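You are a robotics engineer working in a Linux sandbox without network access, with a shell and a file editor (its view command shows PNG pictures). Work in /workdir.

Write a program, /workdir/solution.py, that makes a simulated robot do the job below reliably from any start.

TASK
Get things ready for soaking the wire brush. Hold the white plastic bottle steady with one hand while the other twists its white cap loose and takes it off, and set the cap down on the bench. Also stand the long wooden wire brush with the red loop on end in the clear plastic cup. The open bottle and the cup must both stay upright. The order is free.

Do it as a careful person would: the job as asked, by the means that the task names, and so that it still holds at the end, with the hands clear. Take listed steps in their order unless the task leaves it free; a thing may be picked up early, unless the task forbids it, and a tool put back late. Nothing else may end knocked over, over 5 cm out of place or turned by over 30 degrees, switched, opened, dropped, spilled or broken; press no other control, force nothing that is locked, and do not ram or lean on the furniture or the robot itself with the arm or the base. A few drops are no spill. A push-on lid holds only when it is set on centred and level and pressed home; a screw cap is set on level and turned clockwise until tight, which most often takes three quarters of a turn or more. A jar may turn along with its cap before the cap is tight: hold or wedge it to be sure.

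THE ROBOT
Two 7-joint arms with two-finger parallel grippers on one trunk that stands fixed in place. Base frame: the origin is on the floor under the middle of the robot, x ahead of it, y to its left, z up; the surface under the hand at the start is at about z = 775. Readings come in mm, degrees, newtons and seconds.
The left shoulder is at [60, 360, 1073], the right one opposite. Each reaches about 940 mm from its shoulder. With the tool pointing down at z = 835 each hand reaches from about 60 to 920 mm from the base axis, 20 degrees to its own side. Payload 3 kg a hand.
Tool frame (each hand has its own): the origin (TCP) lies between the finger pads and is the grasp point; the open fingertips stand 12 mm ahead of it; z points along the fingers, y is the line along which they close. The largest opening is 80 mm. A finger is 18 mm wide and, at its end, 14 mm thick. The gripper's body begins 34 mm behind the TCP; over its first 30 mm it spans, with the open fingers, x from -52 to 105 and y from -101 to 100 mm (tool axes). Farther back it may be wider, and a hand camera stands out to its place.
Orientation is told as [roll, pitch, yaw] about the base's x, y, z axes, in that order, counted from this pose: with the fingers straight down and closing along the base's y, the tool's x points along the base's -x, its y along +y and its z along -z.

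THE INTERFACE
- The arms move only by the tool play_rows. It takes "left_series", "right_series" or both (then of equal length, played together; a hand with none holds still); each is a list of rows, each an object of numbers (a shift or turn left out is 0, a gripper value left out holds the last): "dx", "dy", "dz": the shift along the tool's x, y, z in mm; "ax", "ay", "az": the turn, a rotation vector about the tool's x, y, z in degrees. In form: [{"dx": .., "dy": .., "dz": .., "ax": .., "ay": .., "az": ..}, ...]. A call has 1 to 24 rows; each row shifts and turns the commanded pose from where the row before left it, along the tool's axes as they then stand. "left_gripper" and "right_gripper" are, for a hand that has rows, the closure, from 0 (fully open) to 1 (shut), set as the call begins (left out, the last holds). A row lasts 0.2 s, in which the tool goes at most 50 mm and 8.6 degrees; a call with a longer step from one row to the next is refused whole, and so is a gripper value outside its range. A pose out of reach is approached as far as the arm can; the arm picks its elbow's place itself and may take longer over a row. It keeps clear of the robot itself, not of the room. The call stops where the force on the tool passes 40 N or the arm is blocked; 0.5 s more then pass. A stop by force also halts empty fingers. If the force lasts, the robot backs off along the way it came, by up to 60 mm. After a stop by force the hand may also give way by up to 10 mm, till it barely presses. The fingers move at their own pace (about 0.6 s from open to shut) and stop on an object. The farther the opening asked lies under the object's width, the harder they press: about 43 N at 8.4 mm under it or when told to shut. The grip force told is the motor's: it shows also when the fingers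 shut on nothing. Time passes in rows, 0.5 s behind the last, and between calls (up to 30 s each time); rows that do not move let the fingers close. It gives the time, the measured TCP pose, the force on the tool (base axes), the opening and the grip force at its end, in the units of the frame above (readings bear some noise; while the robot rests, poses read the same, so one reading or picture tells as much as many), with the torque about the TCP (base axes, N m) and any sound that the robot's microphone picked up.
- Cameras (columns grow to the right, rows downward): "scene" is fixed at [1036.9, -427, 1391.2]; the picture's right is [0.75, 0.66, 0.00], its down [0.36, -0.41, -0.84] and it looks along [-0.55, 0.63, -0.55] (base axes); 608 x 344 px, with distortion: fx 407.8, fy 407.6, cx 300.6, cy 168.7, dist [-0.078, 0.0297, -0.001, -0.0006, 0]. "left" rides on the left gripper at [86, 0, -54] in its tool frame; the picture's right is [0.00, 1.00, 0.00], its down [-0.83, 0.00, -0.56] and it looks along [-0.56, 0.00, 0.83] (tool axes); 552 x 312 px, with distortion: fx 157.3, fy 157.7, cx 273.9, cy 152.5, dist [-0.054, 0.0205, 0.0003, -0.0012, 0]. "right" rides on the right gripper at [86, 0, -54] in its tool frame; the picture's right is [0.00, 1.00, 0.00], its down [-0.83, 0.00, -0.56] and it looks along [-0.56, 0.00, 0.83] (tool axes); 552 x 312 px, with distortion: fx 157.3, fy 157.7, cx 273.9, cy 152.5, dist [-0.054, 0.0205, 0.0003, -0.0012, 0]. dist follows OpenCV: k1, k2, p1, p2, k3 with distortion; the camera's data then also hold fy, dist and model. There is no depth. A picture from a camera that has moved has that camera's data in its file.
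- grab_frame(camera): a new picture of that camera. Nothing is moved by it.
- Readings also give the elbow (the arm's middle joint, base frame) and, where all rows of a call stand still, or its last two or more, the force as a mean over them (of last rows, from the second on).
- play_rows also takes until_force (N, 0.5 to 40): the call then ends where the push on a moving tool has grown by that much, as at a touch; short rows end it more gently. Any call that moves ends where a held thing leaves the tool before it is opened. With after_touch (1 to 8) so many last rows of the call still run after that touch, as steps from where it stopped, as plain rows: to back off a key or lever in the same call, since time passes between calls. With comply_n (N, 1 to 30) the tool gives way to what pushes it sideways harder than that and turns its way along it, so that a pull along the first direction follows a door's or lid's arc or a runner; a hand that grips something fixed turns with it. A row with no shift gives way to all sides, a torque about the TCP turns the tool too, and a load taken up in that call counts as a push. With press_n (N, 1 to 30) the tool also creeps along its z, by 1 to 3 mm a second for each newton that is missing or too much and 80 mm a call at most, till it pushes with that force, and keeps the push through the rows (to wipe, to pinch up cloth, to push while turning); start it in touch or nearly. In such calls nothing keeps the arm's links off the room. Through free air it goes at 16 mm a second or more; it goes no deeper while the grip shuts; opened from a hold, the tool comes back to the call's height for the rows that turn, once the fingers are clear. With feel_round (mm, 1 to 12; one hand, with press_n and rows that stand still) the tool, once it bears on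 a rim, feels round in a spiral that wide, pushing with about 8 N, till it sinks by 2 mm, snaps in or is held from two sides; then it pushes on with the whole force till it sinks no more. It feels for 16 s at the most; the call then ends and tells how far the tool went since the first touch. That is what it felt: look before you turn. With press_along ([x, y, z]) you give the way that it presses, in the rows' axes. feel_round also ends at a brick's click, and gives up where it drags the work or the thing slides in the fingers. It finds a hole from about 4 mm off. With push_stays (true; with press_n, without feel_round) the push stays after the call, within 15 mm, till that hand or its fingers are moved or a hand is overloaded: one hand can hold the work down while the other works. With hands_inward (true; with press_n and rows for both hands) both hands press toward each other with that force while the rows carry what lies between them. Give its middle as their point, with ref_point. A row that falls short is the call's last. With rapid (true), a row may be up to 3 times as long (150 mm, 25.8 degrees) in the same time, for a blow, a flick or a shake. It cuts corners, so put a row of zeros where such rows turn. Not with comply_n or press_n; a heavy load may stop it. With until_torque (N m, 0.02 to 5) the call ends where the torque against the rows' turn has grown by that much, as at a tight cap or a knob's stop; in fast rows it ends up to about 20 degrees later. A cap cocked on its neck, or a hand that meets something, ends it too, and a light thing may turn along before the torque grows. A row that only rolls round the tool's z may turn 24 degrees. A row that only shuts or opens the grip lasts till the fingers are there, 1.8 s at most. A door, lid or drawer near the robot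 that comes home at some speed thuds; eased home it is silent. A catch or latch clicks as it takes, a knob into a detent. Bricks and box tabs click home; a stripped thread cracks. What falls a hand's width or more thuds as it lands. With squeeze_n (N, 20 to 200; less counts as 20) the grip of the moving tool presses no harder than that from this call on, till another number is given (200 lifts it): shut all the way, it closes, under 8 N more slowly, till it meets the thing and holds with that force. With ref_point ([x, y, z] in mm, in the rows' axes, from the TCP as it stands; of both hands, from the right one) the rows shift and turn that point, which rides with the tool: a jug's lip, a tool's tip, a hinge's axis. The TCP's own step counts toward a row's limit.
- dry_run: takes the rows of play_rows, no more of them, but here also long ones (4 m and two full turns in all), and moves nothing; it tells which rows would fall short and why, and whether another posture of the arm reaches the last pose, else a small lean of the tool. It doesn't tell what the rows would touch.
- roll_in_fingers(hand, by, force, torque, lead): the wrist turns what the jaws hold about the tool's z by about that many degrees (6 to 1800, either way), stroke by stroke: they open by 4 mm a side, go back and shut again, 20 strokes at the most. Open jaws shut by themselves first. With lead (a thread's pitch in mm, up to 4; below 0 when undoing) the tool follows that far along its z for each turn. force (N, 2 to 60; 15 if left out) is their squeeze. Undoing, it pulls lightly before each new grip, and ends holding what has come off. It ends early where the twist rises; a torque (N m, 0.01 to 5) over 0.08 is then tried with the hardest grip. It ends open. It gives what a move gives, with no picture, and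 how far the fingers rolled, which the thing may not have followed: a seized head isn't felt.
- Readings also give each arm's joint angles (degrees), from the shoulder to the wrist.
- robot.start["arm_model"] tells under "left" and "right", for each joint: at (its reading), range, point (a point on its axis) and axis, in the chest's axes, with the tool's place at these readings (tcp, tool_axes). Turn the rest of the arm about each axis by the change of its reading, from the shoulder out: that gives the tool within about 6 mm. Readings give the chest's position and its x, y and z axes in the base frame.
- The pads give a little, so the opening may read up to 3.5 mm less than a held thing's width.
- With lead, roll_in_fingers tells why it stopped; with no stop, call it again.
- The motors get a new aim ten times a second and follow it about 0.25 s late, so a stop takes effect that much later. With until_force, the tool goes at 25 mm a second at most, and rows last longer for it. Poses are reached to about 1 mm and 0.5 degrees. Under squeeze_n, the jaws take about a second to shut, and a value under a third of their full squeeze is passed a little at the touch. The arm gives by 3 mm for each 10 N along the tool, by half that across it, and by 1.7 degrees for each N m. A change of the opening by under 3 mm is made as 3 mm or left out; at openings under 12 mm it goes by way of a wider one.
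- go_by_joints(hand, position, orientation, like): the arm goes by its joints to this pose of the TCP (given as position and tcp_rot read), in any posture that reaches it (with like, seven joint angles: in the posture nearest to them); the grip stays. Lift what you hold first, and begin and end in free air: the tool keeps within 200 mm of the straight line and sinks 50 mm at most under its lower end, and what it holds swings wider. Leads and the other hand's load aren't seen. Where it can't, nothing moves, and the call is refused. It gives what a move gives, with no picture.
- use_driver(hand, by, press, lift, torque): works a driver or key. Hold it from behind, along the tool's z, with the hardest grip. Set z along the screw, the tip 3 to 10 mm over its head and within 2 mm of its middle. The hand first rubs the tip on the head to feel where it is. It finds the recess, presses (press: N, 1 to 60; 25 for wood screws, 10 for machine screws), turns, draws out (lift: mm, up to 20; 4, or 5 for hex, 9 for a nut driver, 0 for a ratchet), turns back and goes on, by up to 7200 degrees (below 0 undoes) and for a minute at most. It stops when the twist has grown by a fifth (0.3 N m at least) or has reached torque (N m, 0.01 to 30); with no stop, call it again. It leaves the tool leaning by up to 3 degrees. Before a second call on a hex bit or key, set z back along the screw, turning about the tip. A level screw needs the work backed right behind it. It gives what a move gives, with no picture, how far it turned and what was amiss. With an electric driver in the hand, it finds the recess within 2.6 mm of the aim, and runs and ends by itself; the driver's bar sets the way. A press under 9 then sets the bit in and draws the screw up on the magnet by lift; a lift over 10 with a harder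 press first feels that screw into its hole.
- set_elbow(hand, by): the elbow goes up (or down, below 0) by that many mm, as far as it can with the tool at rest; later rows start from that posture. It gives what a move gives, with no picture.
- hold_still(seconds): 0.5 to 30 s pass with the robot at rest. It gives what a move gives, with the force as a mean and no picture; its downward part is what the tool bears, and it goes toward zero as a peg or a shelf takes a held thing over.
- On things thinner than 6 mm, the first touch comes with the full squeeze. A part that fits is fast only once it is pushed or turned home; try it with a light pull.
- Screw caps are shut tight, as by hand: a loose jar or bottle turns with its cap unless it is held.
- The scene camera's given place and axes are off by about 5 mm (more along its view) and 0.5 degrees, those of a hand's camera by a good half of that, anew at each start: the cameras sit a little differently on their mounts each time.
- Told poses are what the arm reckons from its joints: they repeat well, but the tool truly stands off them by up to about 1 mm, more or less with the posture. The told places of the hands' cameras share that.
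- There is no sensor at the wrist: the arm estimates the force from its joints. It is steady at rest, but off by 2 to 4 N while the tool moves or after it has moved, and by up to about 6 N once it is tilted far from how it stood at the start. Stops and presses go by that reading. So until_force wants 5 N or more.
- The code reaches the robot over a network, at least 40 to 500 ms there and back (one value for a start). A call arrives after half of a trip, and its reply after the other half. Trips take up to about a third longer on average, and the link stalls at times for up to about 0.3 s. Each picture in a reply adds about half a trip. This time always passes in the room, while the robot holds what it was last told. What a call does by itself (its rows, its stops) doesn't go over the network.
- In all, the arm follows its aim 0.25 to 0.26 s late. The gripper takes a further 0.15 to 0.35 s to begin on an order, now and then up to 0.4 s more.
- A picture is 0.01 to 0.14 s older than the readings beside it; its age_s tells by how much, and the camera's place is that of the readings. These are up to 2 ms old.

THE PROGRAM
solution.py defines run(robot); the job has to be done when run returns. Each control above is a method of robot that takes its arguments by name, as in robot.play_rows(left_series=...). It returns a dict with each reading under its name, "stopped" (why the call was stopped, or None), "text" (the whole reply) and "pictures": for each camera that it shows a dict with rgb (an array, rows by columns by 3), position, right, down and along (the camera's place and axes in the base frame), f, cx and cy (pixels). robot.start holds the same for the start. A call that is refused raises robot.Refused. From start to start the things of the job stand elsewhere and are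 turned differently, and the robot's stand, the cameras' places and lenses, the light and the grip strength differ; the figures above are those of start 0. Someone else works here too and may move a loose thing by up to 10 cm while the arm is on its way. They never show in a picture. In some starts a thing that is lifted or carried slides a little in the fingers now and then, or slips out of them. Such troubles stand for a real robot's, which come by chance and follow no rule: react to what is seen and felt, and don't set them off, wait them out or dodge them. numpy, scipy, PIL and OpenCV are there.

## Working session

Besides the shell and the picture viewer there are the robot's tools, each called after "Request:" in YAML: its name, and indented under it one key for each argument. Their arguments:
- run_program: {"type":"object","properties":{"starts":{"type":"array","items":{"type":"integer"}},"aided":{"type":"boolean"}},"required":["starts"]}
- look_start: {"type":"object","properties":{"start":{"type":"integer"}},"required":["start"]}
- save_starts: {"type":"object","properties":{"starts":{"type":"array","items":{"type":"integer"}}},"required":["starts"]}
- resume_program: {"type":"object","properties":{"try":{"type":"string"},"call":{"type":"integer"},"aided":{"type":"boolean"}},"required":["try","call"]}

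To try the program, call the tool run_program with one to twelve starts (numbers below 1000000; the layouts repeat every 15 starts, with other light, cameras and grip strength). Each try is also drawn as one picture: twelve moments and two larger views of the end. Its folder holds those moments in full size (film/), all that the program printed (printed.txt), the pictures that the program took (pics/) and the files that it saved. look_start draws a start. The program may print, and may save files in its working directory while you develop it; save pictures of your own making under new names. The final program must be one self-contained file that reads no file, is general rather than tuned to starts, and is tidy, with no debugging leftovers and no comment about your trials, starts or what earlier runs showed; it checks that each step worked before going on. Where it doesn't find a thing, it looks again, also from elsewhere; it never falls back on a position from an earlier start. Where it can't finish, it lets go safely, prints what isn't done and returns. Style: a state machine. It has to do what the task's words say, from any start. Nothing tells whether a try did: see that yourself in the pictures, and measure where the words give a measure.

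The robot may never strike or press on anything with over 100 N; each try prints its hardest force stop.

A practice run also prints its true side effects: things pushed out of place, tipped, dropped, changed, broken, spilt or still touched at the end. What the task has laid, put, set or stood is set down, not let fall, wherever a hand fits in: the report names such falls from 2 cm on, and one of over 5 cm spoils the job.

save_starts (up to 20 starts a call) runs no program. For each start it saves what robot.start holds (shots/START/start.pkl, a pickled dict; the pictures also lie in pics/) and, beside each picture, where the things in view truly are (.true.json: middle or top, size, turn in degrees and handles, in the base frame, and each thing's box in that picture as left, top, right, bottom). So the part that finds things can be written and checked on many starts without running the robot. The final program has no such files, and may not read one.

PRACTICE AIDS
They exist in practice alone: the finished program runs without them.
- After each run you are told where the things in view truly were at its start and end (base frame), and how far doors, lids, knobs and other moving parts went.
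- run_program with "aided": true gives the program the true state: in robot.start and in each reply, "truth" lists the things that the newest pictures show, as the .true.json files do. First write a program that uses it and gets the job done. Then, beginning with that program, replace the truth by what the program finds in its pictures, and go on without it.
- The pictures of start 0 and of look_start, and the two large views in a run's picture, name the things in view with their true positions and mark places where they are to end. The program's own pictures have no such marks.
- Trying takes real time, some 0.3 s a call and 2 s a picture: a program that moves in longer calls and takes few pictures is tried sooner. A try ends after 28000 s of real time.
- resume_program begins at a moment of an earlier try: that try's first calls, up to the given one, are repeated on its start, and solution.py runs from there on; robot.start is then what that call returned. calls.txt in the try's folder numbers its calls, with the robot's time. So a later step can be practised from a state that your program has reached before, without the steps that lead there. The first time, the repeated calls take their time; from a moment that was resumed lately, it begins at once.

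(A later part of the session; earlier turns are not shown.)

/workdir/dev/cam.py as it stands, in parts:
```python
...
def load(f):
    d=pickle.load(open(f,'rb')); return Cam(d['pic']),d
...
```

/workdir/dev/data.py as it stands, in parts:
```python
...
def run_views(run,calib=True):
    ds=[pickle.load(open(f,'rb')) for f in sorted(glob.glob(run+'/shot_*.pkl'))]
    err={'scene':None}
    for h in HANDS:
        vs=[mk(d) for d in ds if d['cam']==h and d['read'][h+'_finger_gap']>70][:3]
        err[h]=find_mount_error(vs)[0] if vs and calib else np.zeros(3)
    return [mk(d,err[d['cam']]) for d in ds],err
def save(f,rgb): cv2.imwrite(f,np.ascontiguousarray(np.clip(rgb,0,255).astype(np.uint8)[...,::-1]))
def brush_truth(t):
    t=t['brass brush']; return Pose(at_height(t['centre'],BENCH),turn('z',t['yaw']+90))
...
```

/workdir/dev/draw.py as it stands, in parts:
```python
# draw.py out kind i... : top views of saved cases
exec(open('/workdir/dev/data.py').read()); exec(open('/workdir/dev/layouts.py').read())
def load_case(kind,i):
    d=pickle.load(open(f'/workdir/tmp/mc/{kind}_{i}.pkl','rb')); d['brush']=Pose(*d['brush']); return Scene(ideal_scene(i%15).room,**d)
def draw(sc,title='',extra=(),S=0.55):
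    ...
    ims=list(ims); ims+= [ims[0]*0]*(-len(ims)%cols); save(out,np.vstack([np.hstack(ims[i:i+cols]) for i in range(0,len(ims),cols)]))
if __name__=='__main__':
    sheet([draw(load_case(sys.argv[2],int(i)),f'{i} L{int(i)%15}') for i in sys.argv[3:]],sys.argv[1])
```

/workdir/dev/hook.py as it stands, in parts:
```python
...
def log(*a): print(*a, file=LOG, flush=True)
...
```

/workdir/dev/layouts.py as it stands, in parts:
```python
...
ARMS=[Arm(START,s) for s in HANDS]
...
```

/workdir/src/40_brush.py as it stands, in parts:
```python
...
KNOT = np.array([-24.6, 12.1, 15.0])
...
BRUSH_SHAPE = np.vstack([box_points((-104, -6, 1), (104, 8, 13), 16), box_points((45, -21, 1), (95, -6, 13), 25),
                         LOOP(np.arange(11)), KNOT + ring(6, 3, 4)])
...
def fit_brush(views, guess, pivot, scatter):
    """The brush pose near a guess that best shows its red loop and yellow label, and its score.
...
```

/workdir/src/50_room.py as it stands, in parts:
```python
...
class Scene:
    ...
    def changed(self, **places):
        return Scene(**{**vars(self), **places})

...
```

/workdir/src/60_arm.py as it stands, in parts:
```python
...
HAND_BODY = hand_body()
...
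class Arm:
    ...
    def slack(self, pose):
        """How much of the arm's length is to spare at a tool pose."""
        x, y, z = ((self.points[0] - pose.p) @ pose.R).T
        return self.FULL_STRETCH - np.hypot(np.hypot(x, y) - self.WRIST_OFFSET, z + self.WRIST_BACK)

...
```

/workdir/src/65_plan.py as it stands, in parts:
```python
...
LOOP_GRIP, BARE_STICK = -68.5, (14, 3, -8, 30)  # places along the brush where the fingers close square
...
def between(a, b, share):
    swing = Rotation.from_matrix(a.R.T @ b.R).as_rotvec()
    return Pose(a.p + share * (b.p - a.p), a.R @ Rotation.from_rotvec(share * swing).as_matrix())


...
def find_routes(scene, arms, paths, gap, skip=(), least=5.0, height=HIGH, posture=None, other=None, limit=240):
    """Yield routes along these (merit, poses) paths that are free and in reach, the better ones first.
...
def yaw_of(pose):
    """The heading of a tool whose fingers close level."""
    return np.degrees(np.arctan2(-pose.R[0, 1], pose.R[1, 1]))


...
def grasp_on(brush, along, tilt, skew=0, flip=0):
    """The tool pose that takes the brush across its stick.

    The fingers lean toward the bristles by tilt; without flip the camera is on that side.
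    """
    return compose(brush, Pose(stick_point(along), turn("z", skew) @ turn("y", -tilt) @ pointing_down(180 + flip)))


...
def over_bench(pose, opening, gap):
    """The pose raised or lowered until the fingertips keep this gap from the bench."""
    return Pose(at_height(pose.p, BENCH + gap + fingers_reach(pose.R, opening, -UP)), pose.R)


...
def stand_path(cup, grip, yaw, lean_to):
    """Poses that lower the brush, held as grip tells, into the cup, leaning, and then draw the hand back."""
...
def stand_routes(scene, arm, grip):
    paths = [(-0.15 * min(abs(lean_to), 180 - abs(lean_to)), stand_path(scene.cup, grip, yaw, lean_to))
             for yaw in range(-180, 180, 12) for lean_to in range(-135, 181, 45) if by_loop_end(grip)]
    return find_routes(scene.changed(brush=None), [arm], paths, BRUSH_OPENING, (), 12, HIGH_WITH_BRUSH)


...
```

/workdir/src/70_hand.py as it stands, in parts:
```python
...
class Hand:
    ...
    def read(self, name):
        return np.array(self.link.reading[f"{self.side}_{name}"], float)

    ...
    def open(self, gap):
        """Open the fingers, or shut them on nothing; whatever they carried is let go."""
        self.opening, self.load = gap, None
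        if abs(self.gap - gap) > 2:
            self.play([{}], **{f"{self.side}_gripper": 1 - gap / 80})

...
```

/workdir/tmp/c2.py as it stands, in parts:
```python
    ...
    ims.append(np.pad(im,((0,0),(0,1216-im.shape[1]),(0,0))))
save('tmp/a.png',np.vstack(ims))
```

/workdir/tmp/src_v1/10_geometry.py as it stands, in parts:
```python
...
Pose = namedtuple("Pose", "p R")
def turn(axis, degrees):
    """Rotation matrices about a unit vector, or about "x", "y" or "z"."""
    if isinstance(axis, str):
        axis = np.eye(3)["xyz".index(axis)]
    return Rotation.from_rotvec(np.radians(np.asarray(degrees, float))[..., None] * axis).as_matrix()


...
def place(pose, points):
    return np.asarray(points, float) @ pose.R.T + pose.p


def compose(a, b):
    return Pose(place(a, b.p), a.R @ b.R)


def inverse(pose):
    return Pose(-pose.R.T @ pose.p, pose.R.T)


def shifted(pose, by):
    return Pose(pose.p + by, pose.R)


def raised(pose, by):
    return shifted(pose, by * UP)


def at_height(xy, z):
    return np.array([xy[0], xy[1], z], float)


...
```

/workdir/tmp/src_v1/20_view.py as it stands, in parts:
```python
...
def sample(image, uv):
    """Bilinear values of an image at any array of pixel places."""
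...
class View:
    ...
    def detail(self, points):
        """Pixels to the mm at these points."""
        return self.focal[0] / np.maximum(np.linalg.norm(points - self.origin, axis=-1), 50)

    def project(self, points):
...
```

```bash
cd /workdir && grep -n -A42 "^def slides_freely\|^def drag" tmp/65_plan_drag.py | head -90; cat dev/exp.py tmp/e1.py; ls runs | tail -30; python - <<'EOF'
import json
d=json.load(open('/workdir/shots/0/pics/'+[f for f in __import__('os').listdir('/workdir/shots/0/pics') if 'scene' in f and 'true' in f][0]))
for t in (d if isinstance(d,list) else d.get('things',d)): print(t if not isinstance(t,dict) else {k:v for k,v in t.items() if k!='box'})
EOF
```

```text
315:def slides_freely(scene, end):
316-    """Whether the lying brush gets to this pose without meeting anything, and lies on bare bench there."""
317-    room = [room_round_brush(scene, between(scene.brush, end, share)) for share in np.linspace(0, 1, 7)]
318-    return (min(room) > min(room[0] - 2, 10)
319-            and scene.room.bare_round(place(end, [[-40, 0, 0], [40, 0, 0]])).min() > 5)
320-
321-
322:def drag_routes(scene, arms, least):
323-    """Yield routes that pinch the loop end and slide the brush to where it can be taken."""
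324-    paths = grasp_paths(scene, (LOOP_GRIP, LOOP_GRIP + 8), (0, -6, 6, -12, 12), range(-40, 41, 5))
325-    pinches = list(itertools.islice(find_routes(scene, arms, paths, BRUSH_OPENING, (), least), 12))
326-    if not pinches:
327-        return
328-    brush, ends = scene.brush, []
329-    for shift, swing in itertools.product(square_grid(0, 120, 30), range(-60, 61, 20)):
330-        end = shifted(turned_about(brush, place(brush, stick_point(LOOP_GRIP)), swing), shift)
331-        if slides_freely(scene, end):
332-            ease = ease_of_taking(scene.changed(brush=end), arms)
333-            ends += [(ease - 0.03 * np.linalg.norm(shift) - 0.05 * abs(swing), end)] * bool(ease > least)
334-    for _, end in sorted(ends, key=lambda end: -end[0])[:40]:
335-        motion = compose(end, inverse(brush))
336-        paths = [(pinch.merit, [*pinch.poses[1:], *(compose(motion, pose) for pose in pinch.poses[:0:-1])])
337-                 for pinch in pinches]
338-        route = next(find_routes(scene.changed(brush=None), arms, paths, BRUSH_OPENING, (), least), None)
339-        if route and any(take_routes(scene.changed(brush=end), arms, least + 3)):
340-            DBG[id(route.poses)] = end
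341-            yield route
342-
343-
344-def pushes(brush):
345-    """Yield ways to push the brush sideways: merit, opening, place touched, direction, hand yaws, outcome.
346-
347-    Spread fingers round its middle steer it. Shut fingers at one end swing it about the other.
348-    """
349-    places = ((25, 10, 48), (2, -4, 48), (-84, 7, 0), (-84, -19, 0), (-60, 7, 0), (-60, -18, 0), (78, 4, 0),
350-              (78, -22, 0))
351-    for way, (along, edge, opening) in itertools.product((30, 50, 70, 95), places):
352-        spot, push = place(brush, [along, edge, 0]), -np.sign(edge) * brush.R[:, 1]
353-        swings = (0, -0.25, 0.25, -0.5, 0.5) if opening else (-np.degrees(np.sign(edge * along) / (abs(along) + 68)),)
354-        for swing in way * np.array(swings):
355-            pushed = shifted(turned_about(brush, spot, swing), way * push)
356-            yaws = (90, -90) if opening else range(0, 360, 30)
357-            yield -0.1 * way - 0.2 * abs(swing), opening, spot, push, yaws, pushed
358-
359-
360-def push_routes(scene, arms, least, next_routes):
361-    """Yield routes on which the fingertips push the brush to where next_routes finds a way on."""
362-    brush, found = scene.brush, []
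363-    for merit, opening, spot, push, yaws, pushed in pushes(brush):
364-        if not slides_freely(scene, pushed):

# ---- experiment helpers
def setup(robot, k):
    if 'arm_model' not in robot.start:
        s = pickle.load(open(f'/workdir/shots/{k}/start.pkl', 'rb'))
        for key in ('arm_model', 'chest position', 'chest axes'): robot.start.setdefault(key, s[key])
    return Job(robot)
def rel(hand, name, note=''):
    hand.look(); t = TRUTH.get(name)
    print(f"{note:14s} tcp {hand.pose.p} gap {hand.gap} F {hand.read('grasp_force')}", t and (t['centre'], (np.array(t['centre']) - hand.pose.p) @ hand.pose.R, t.get('tilt'), t.get('yaw')))
DBG = {}
def ideal(k):
    import types
    g = dict(globals()); exec(open('/workdir/dev/layouts.py').read().replace("g=globals()", "g=Room.finish.__globals__").replace("HANDS", "SIDE"), g); return g['ideal_scene'](k)
def true_brush(hand):
    v = hand.look(); t = TRUTH['brass brush']
    guess = Pose(at_height(t['centre'], BENCH), turn('z', t['yaw'] + 90))
    return fit_brush([v], guess, KNOT, (2, 2, 0, 0, 0, 1.5))[0]
def run(robot):
    job = setup(robot, 14); hand = job.hands['right']; N = 'brass brush'; sc = ideal(14).changed(brush=None, cap=None)
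    other = job.hands['left']; other.move(raised(other.pose, 60)); other.swing_to(other.rest, other.REST_POSTURE)
    _state[0] = 'drop'
    hand.load = 'brush'; hand.grip = inverse(grasp_on(Pose(np.zeros(3), np.eye(3)), LOOP_GRIP, 14)); job.see_brush_in(hand, [hand.look()])
    hand.move(hand.arm.gate(hand.pose, 1180))
    b0 = compose(hand.pose, hand.grip); paths = []
    for d, roll in itertools.product(range(0, 360, 20), (120, -120, 135, -135, 110, -110)):
        b = Pose(np.array([700, -20, 1010.0]), turn('z', d) @ turn('x', roll)); g = compose(b, inverse(hand.grip))
        paths.append((0.5 * abs(roll), [g]))
    r = next(find_routes(sc, [hand.arm], paths, 80, (), 3, 1180))
    hand.enter(r); hand.move(r.poses[1]); print(compose(hand.pose, hand.grip).R)
    hand.open(80); hand.move(shifted(hand.pose, -100 * hand.pose.R[:, 2] * [1, 1, 0] + 20 * UP), step=45); hand.move(raised(hand.pose, 150)); hand.park()
    for h in (other, hand):
        for x in (380, 560, 740):
            h.swing_to(Pose(np.array([x, SIDE[h.side] * 110, 1090], float), DOWN), h.REST_POSTURE); h.look()
        h.park()
    t = TRUTH[N]; print(t); c = np.array(t['centre'])
    for dx, dy, yaw in ((0, 0, 0), (-40, 0, 90), (-40, 0, -90), (-60, 0, 0), (60, 0, 0)):
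        hand.swing_to(Pose(at_height(c + [dx, dy, 0], 1100), pointing_down(yaw)), hand.REST_POSTURE) if abs(dx) + abs(dy) == 0 else None
        try: hand.move(Pose(at_height(c + [dx, dy, 0], 900), pointing_down(yaw))); hand.look(); hand.move(raised(hand.pose, 60))
        except Setback as e: print(e)
011_start4
011_start9
012_start1
013_start1
014_start1
015_start4
016_start2
017_start2
018_start2
019_start2
020_start14
021_start14
022_start3
022_start6
022_start7
022_start8
023_start6
024_start6
025_start6
026_start10
026_start11
026_start12
026_start13
026_start14
027_start13
028_start13
029_start13
030_start14
031_start14
032_start14
{'name': 'isopropyl bottle', 'centre': [530.0, 115.0, 854.0], 'size': [76.0, 76.0, 158.0], 'yaw': 54.0, 'tilt': 0, 'foot_top_z': [775.0, 933.0]}
{'name': 'brass brush', 'centre': [803.0, 104.0, 786.0], 'size': [41.0, 208.0, 22.0], 'yaw': 0.0, 'tilt': 0, 'foot_top_z': [775.0, 796.0]}
{'name': 'rinse cup', 'centre': [698.0, -48.0, 830.0], 'size': [80.0, 78.0, 110.0], 'yaw': -15.0, 'tilt': 0, 'foot_top_z': [775.0, 885.0]}
{'name': 'isopropyl bottle cap', 'centre': [530.0, 115.0, 928.0], 'size': [34.0, 34.0, 16.0], 'yaw': 54.0, 'tilt': 0, 'foot_top_z': [920.0, 936.0]}
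{'name': 'filament dryer plug', 'centre': [490.0, -140.0, 830.0], 'size': [28.0, 32.0, 26.0], 'yaw': -6.0, 'tilt': 0, 'foot_top_z': [817.0, 843.0]}
{'name': 'filament dryer lid', 'centre': [670.0, -240.0, 888.0], 'handles': [[819.0, -240.0, 887.0]], 'moves': 'turns', 'axis': [0.0, -1.0, 0.0], 'pivot': [534.0, -240.0, 827.0], 'now': -0.0, 'shut_open': [0.0, 100.0]}
{'name': 'grey filament spool', 'centre': [572.0, 314.0, 808.0], 'size': [200.0, 200.0, 66.0], 'yaw': -10.0, 'tilt': 0, 'foot_top_z': [775.0, 841.0]}
{'name': 'silver filament spool', 'centre': [580.0, 516.0, 808.0], 'size': [200.0, 200.0, 66.0], 'yaw': -57.0, 'tilt': 0, 'foot_top_z': [775.0, 841.0]}
{'name': 'filament dryer', 'centre': [685.0, -240.0, 808.0], 'size': [250.0, 311.0, 66.0], 'yaw': 90.0, 'tilt': 0, 'foot_top_z': [775.0, 841.0]}
{'name': 'filament dryer cord', 'centre': [490.0, -287.0, 790.0], 'corners': [[488.0, -164.0, 832.0], [473.0, -362.0, 778.0], [520.0, -360.0, 782.0], [488.0, -164.0, 832.0]], 'top_z': 832.0}
```

```bash
cd /workdir && cat > dev/carry.py <<'EOF'
import sys,re
# where the hand was while the brush was carried
for r in sys.argv[1:]:
    print('##',r); on=False; last=None; out=[]
    for l in open(r+'/log.txt'):
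        if l.startswith('== take_brush'): on=True; held=False
        if not on: continue
        if l.startswith(('==','!!')): out.append(l.strip()[:70])
        m=re.match(r'\s+(\d+)s (\w+) (\w+) \[([^\]]*)\].*gap=([\d.]+)',l)
        if m and 7<float(m[5])<36:
            p=[round(float(x)) for x in m[4].split()]
            if last is None or max(abs(a-b) for a,b in zip(p,last))>45 or m[2]=='go_by_joints': out.append(f"{m[1]}s{'*' if m[2]=='go_by_joints' else ''}{m[3][0]}{p}".replace(' ','')); last=p
    print(' '.join(out))
EOF
python dev/carry.py runs/010_start* runs/022_start* runs/026_start1[0134] runs/011_start[24]
```

```text
## runs/010_start0
== take_brush !! the fingers met something above the bench == clear_hands == survey == choose == take_brush 292sl[812,48,791] 296sl[808,49,891] 306sl[733,80,1114] 308sl[711,89,1180] == pass_brush 312s*l[599,165,1180] 319sl[600,44,1173] 320sl[592,27,1106] 330sr[559,-76,1098] 336sr[503,-144,1128] 338sr[466,-210,1156] == stand_brush 350s*r[684,-61,1180] 356sr[724,-42,1117] 365sr[733,-42,975] == clear_hands == survey == choose == finish
## runs/010_start5
== take_brush !! the right fingers are 0 mm apart, so they don't hold the brush == clear_hands == survey == choose == take_brush 309sl[747,8,793] 312sl[744,10,890] 322sl[735,14,1130] 324sl[733,15,1180] == stand_brush 333s*l[407,55,1180] 339sl[406,54,1128] 342sl[448,101,1097] 349sl[440,93,986] == clear_hands == survey == choose == finish
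## runs/022_start3
== take_brush !! the cup is 10 mm from where it was == clear_hands == survey == choose == take_brush !! the cup is 10 mm from where it was == clear_hands == survey == choose == take_brush 486sr[816,-37,790] 490sr[817,-37,889] 500sr[743,-70,1115] 502sr[722,-79,1181] == choose == stand_brush !! go_by_joints was refused: it found no way there; nothing moved == clear_hands 507s*r[400,-481,1180] == survey == choose == stand_brush 538s*r[664,-8,1180] 540sr[663,-9,1124] 543sr[732,-67,1078] 548sr[731,-63,1023] !! the cup is 80 mm from where it was == clear_hands 554sr[732,-63,1078] 556sr[662,-9,1123] 557sr[664,-9,1179] 561s*r[400,-480,1179] == survey == choose == stand_brush 593s*r[645,-89,1180] 599sr[646,-89,1125] 602sr[730,-72,1079] 608sr[739,-69,1021] 613sr[738,-69,964] == clear_hands == survey == choose == finish
## runs/022_start6
== take_brush 426sl[490,53,788] 430sl[489,52,888] 441sl[489,52,1121] 444sl[489,52,1179] == choose == pass_brush 448s*l[462,146,1180] 457sl[462,25,1174] 459sl[463,26,1103] 475sr[522,-60,1100] 482sr[565,-141,1099] 484sr[606,-208,1097] 486sr[605,-209,1180] == choose == stand_brush !! go_by_joints was refused: it found no way there; nothing moved == clear_hands 500s*r[400,-480,1180] == survey == choose == stand_brush 540s*r[629,66,1180] 546sr[654,84,1126] 555sr[676,77,1054] 563sr[676,77,998] 572sr[677,77,952] == clear_hands == survey == choose == finish
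## runs/022_start7
== take_brush !! the brush isn't seen where it was == clear_hands == survey == choose == take_brush 338sl[742,2,790] 342sl[746,0,891] 352sl[714,17,1121] 354sl[706,21,1179] == choose == stand_brush 358s*l[638,-36,1180] 363sl[639,-36,1125] 366sl[594,-112,1080] 373sl[602,-104,1026] 378sl[602,-104,971] == clear_hands == survey == choose == finish
## runs/022_start8
== take_brush 237sr[791,-86,790] 240sr[791,-88,889] 251sr[745,-107,1122] 253sr[734,-111,1179] == choose == pass_brush !! go_by_joints was refused: it found no way there; nothing moved == clear_hands 258s*r[400,-481,1180] == survey == choose == pass_brush 288s*r[584,-208,1180] 295sr[584,-208,1125] 296sr[582,-88,1125] 298sr[583,-33,1082] 309sl[574,49,1141] 314sl[571,97,1160] 317sl[576,211,1202] == choose == stand_brush 327s*l[616,-26,1180] 333sl[640,-43,1129] 337sl[640,-54,1082] 341sl[640,-54,1026] 346sl[639,-54,970] == clear_hands == survey == choose == finish
## runs/026_start10
== take_brush 436sl[748,37,790] 440sl[750,34,889] 449sl[698,59,1113] 452sl[683,66,1179] == choose == pass_brush 461s*l[458,153,1180] 469sl[458,32,1174] 470sl[463,25,1105] 485sr[525,-62,1079] 492sr[567,-139,1098] 493sr[605,-207,1098] 495sr[606,-209,1180] == choose == stand_brush 508s*r[400,-480,1180] 512s*r[742,-83,1180] 521sr[784,-66,1126] 526sr[805,-55,1080] 531sr[805,-55,1023] 537sr[804,-55,968] == clear_hands == survey == choose == finish
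## runs/026_start11
== take_brush 393sl[576,8,788] 397sl[571,6,888] 406sl[571,5,1120] 408sl[572,5,1178] == choose == pass_brush 414s*l[591,149,1180] 422sl[591,29,1172] 424sl[591,30,1104] 436sr[570,-76,1100] 442sr[505,-140,1130] 444sr[468,-203,1156] == choose == stand_brush 459s*r[670,-131,1180] 467sr[670,-131,1128] 474sr[687,-91,1059] 480sr[687,-91,1004] == clear_hands == survey == choose == finish
## runs/026_start13
== take_brush !! the cup is 71 mm from where it was == clear_hands == survey == choose == take_brush 491sr[805,-14,791] 495sr[800,-18,891] 505sr[736,-47,1115] 508sr[717,-56,1180] == choose == stand_brush !! the right hand did not come round (stopped (right hand): the held t == clear_hands == survey == choose == finish
## runs/026_start14
== take_brush 366sr[715,-31,790] 371sr[714,-33,890] 381sr[716,-33,1123] 384sr[715,-32,1181] == choose == stand_brush 387s*r[491,-116,1180] 392sr[529,-94,1124] 396sr[441,-93,1080] 404sr[443,-94,1024] 410sr[443,-93,967] == clear_hands == survey == choose == finish
## runs/011_start2
== take_brush !! the left hand was stopped in row 1 (left hand): the arm was blocked == clear_hands == survey == choose == take_brush 563sr[781,-100,790] 567sr[779,-101,888] 578sr[726,-121,1114] 581sr[710,-128,1179] == choose == stand_brush 585s*r[669,-39,1180] 590sr[668,-38,1125] 594sr[636,51,1080] 601sr[637,45,1024] 608sr[636,45,968] == clear_hands == survey == choose == finish
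## runs/011_start4
== take_brush 474sl[823,48,797] 478sl[821,46,886] 491sl[778,63,1123] 493sl[767,68,1180] == choose == stand_brush !! go_by_joints was refused: it found no way there; nothing moved == clear_hands 498s*l[400,480,1180] == survey == choose == stand_brush 535s*l[586,87,1180] 541sl[586,87,1134] 545sl[660,103,1089] 553sl[656,102,1034] 560sl[656,102,978] == clear_hands == survey == choose == finish
```

```bash
cd /workdir && cp -r src tmp/src_v2 && cat > tmp/t1.py <<'EOF'
exec(open('/workdir/dev/draw.py').read().split("if __name__")[0])
first=lambda g:next(iter(g),None)
print(ARMS[0].low,ARMS[0].high,ARMS[1].low,ARMS[1].high)
def lead_in(arm,start,goal,swing,grip):
    end=Pose(goal.p,turn('z',-swing)@goal.R); shape=np.vstack([HAND_BODY[:,:3],place(grip,BRUSH_SHAPE)]); out=[start]
    for share in (0,1/3,2/3):
        p,R=between(start,end,share); R=turn('z',swing*share)@R
        pose=Pose(at_height(p,950-(shape@R[2]).min()),R)
        while share and arm.slack(pose)<30: pose=shifted(pose,[-15,0,0])
        out.append(pose)
    return out
def carry(scene,arm,start,posture,grip):
    ways=[]
    for yaw in range(-180,180,12):
      for lean in range(-135,181,45):
        _,over,inside,back=stand_path(scene.cup,grip,yaw,lean); poses=[raised(over,45),over,inside,back]
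        d=(yaw_of(over)-yaw_of(start)+180)%360-180
        for swing in (d,d-360*np.sign(d)):
            if abs(swing)<300: ways.append((-0.15*min(abs(lean),180-abs(lean))-0.03*abs(swing),lead_in(arm,start,poses[0],swing,grip)+poses))
    return find_routes(scene.changed(brush=None),[arm],ways,42,(),12,posture=posture,limit=480)
for i in map(int,sys.argv[1:]):
    sc=load_case('brush',i); out=[]
    for flip in (0,180):
        paths=[(-.2*abs(t-20),[raised(g,100),g]) for t in range(-16,27,2) for g in [over_bench(grasp_on(sc.brush,LOOP_GRIP,t,0,flip),42,1.2)]]
        for arm in ARMS:
            r=first(find_routes(sc,[arm],paths,42,(),7,1100))
            if r:
                g=compose(inverse(r.poses[-1]),sc.brush); t=time.time()
                s=first(stand_routes(sc,arm,g)); c=first(carry(sc,arm,r.poses[1],r.postures[1],g))
                out.append(f"f{flip}{arm.side[0]} m{r.merit:.0f} q7={r.postures[-1][6]:.0f} sw:{s and round(s.merit)} ca:{c and round(c.merit)} {time.time()-t:.0f}s |")
    print(i,*out,flush=True)
EOF
export OMP_NUM_THREADS=1; (python tmp/t1.py $(seq 0 29) > tmp/o1 &  python tmp/t1.py $(seq 30 59) > tmp/o2; wait); cat tmp/o1 tmp/o2
```

```text
[-164.  -99. -164.    6. -164.  -33. -209.] [164.  99. 164. 174. 164. 179. 119.] [-164.  -99. -164.    6. -164.  -33. -209.] [164.  99. 164. 174. 164. 179. 119.]
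0
1
2
3
4
5 f0l m30 q7=-161 sw:46 ca:46 1s | f0r m28 q7=-113 sw:46 ca:46 1s | f180l m30 q7=12 sw:48 ca:48 1s | f180r m28 q7=69 sw:48 ca:48 1s |
6
7
8
9 f0l m35 q7=-143 sw:25 ca:24 1s | f0r m35 q7=-148 sw:31 ca:30 1s | f180l m35 q7=39 sw:48 ca:47 1s | f180r m35 q7=27 sw:48 ca:46 1s |
10 f0r m21 q7=89 sw:None ca:None 1s |
11
12
13
14 f0l m14 q7=-130 sw:18 ca:17 1s | f0r m18 q7=-176 sw:None ca:None 1s | f180l m14 q7=47 sw:43 ca:37 1s | f180r m18 q7=5 sw:28 ca:29 1s |
15
16
17 f0r m25 q7=-146 sw:46 ca:44 1s | f180r m24 q7=28 sw:48 ca:46 1s |
18
19
20 f0l m37 q7=-159 sw:34 ca:40 1s | f0r m38 q7=-128 sw:22 ca:33 1s | f180l m37 q7=16 sw:48 ca:48 1s | f180r m38 q7=53 sw:47 ca:46 1s |
21
22 f0l m22 q7=-174 sw:35 ca:33 1s | f0r m17 q7=-144 sw:17 ca:None 1s | f180l m23 q7=-1 sw:48 ca:46 1s | f180r m18 q7=33 sw:48 ca:44 1s |
23
24 f0l m22 q7=-124 sw:46 ca:None 1s | f0r m24 q7=-153 sw:46 ca:None 1s | f180l m22 q7=58 sw:48 ca:None 1s | f180r m24 q7=35 sw:48 ca:None 1s |
25
26
27
28
29 f0l m25 q7=-104 sw:48 ca:48 1s | f0r m27 q7=-172 sw:48 ca:48 1s | f180l m25 q7=78 sw:48 ca:48 1s | f180r m27 q7=-1 sw:48 ca:48 1s |
[-164.  -99. -164.    6. -164.  -33. -209.] [164.  99. 164. 174. 164. 179. 119.] [-164.  -99. -164.    6. -164.  -33. -209.] [164.  99. 164. 174. 164. 179. 119.]
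30
31
32
33
34
35 f0l m37 q7=-159 sw:34 ca:40 1s | f0r m38 q7=-128 sw:22 ca:33 1s | f180l m37 q7=16 sw:48 ca:48 1s | f180r m38 q7=54 sw:47 ca:46 1s |
36
37
38
39
40 f0r m21 q7=82 sw:None ca:None 1s |
41
42
43
44
45
46
47
48
49
50
51
52 f0l m16 q7=-175 sw:48 ca:46 1s | f0r m19 q7=-126 sw:40 ca:41 1s | f180l m16 q7=6 sw:48 ca:46 1s | f180r m20 q7=55 sw:48 ca:47 1s |
53
54
55 f0r m24 q7=87 sw:None ca:None 1s |
56
57
58
59
```

```bash
cd /workdir && cat > tmp/t2.py <<'EOF'
exec(open('/workdir/dev/data.py').read())
ims=[]
for run in ('runs/026_start11','runs/022_start6','runs/026_start14'):
    vs,err=run_views(run); vs=[v for v in vs if v.d['state']=='take_brush']
    b=brush_truth(vs[0].truth); c=[v for v in vs if 'brass brush' in v.truth]
    b=brush_truth(c[-3].truth); b,s=fit_brush(c[-7:-2],b,KNOT,(3,3,0,0,0,2))
    best=sorted(c[:-1],key=lambda v:-v.detail(b.p))
    for v in (best[2],best[4]):
      for z in (13,):
        xx,yy=np.meshgrid(np.arange(-120,120,.2),np.arange(30,-35,-.2)); pts=place(b,np.stack([xx,yy,0*xx+z],-1))
        im=sample(np.asarray(v.rgb),v.project(pts)).copy()
        for x in range(-100,101,20): cv2.line(im,(int((x+120)*5),0),(int((x+120)*5),12),(0,0,255)); cv2.putText(im,str(x),(int((x+120)*5)-10,25),0,.4,(0,0,255))
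        for y in range(-20,21,10): im[int((30-y)*5),::6]=(0,0,255)
        ims.append(im)
save('tmp/a.png',np.vstack(ims[:5]))
EOF
python tmp/t2.py
```

```text
(no output)
```

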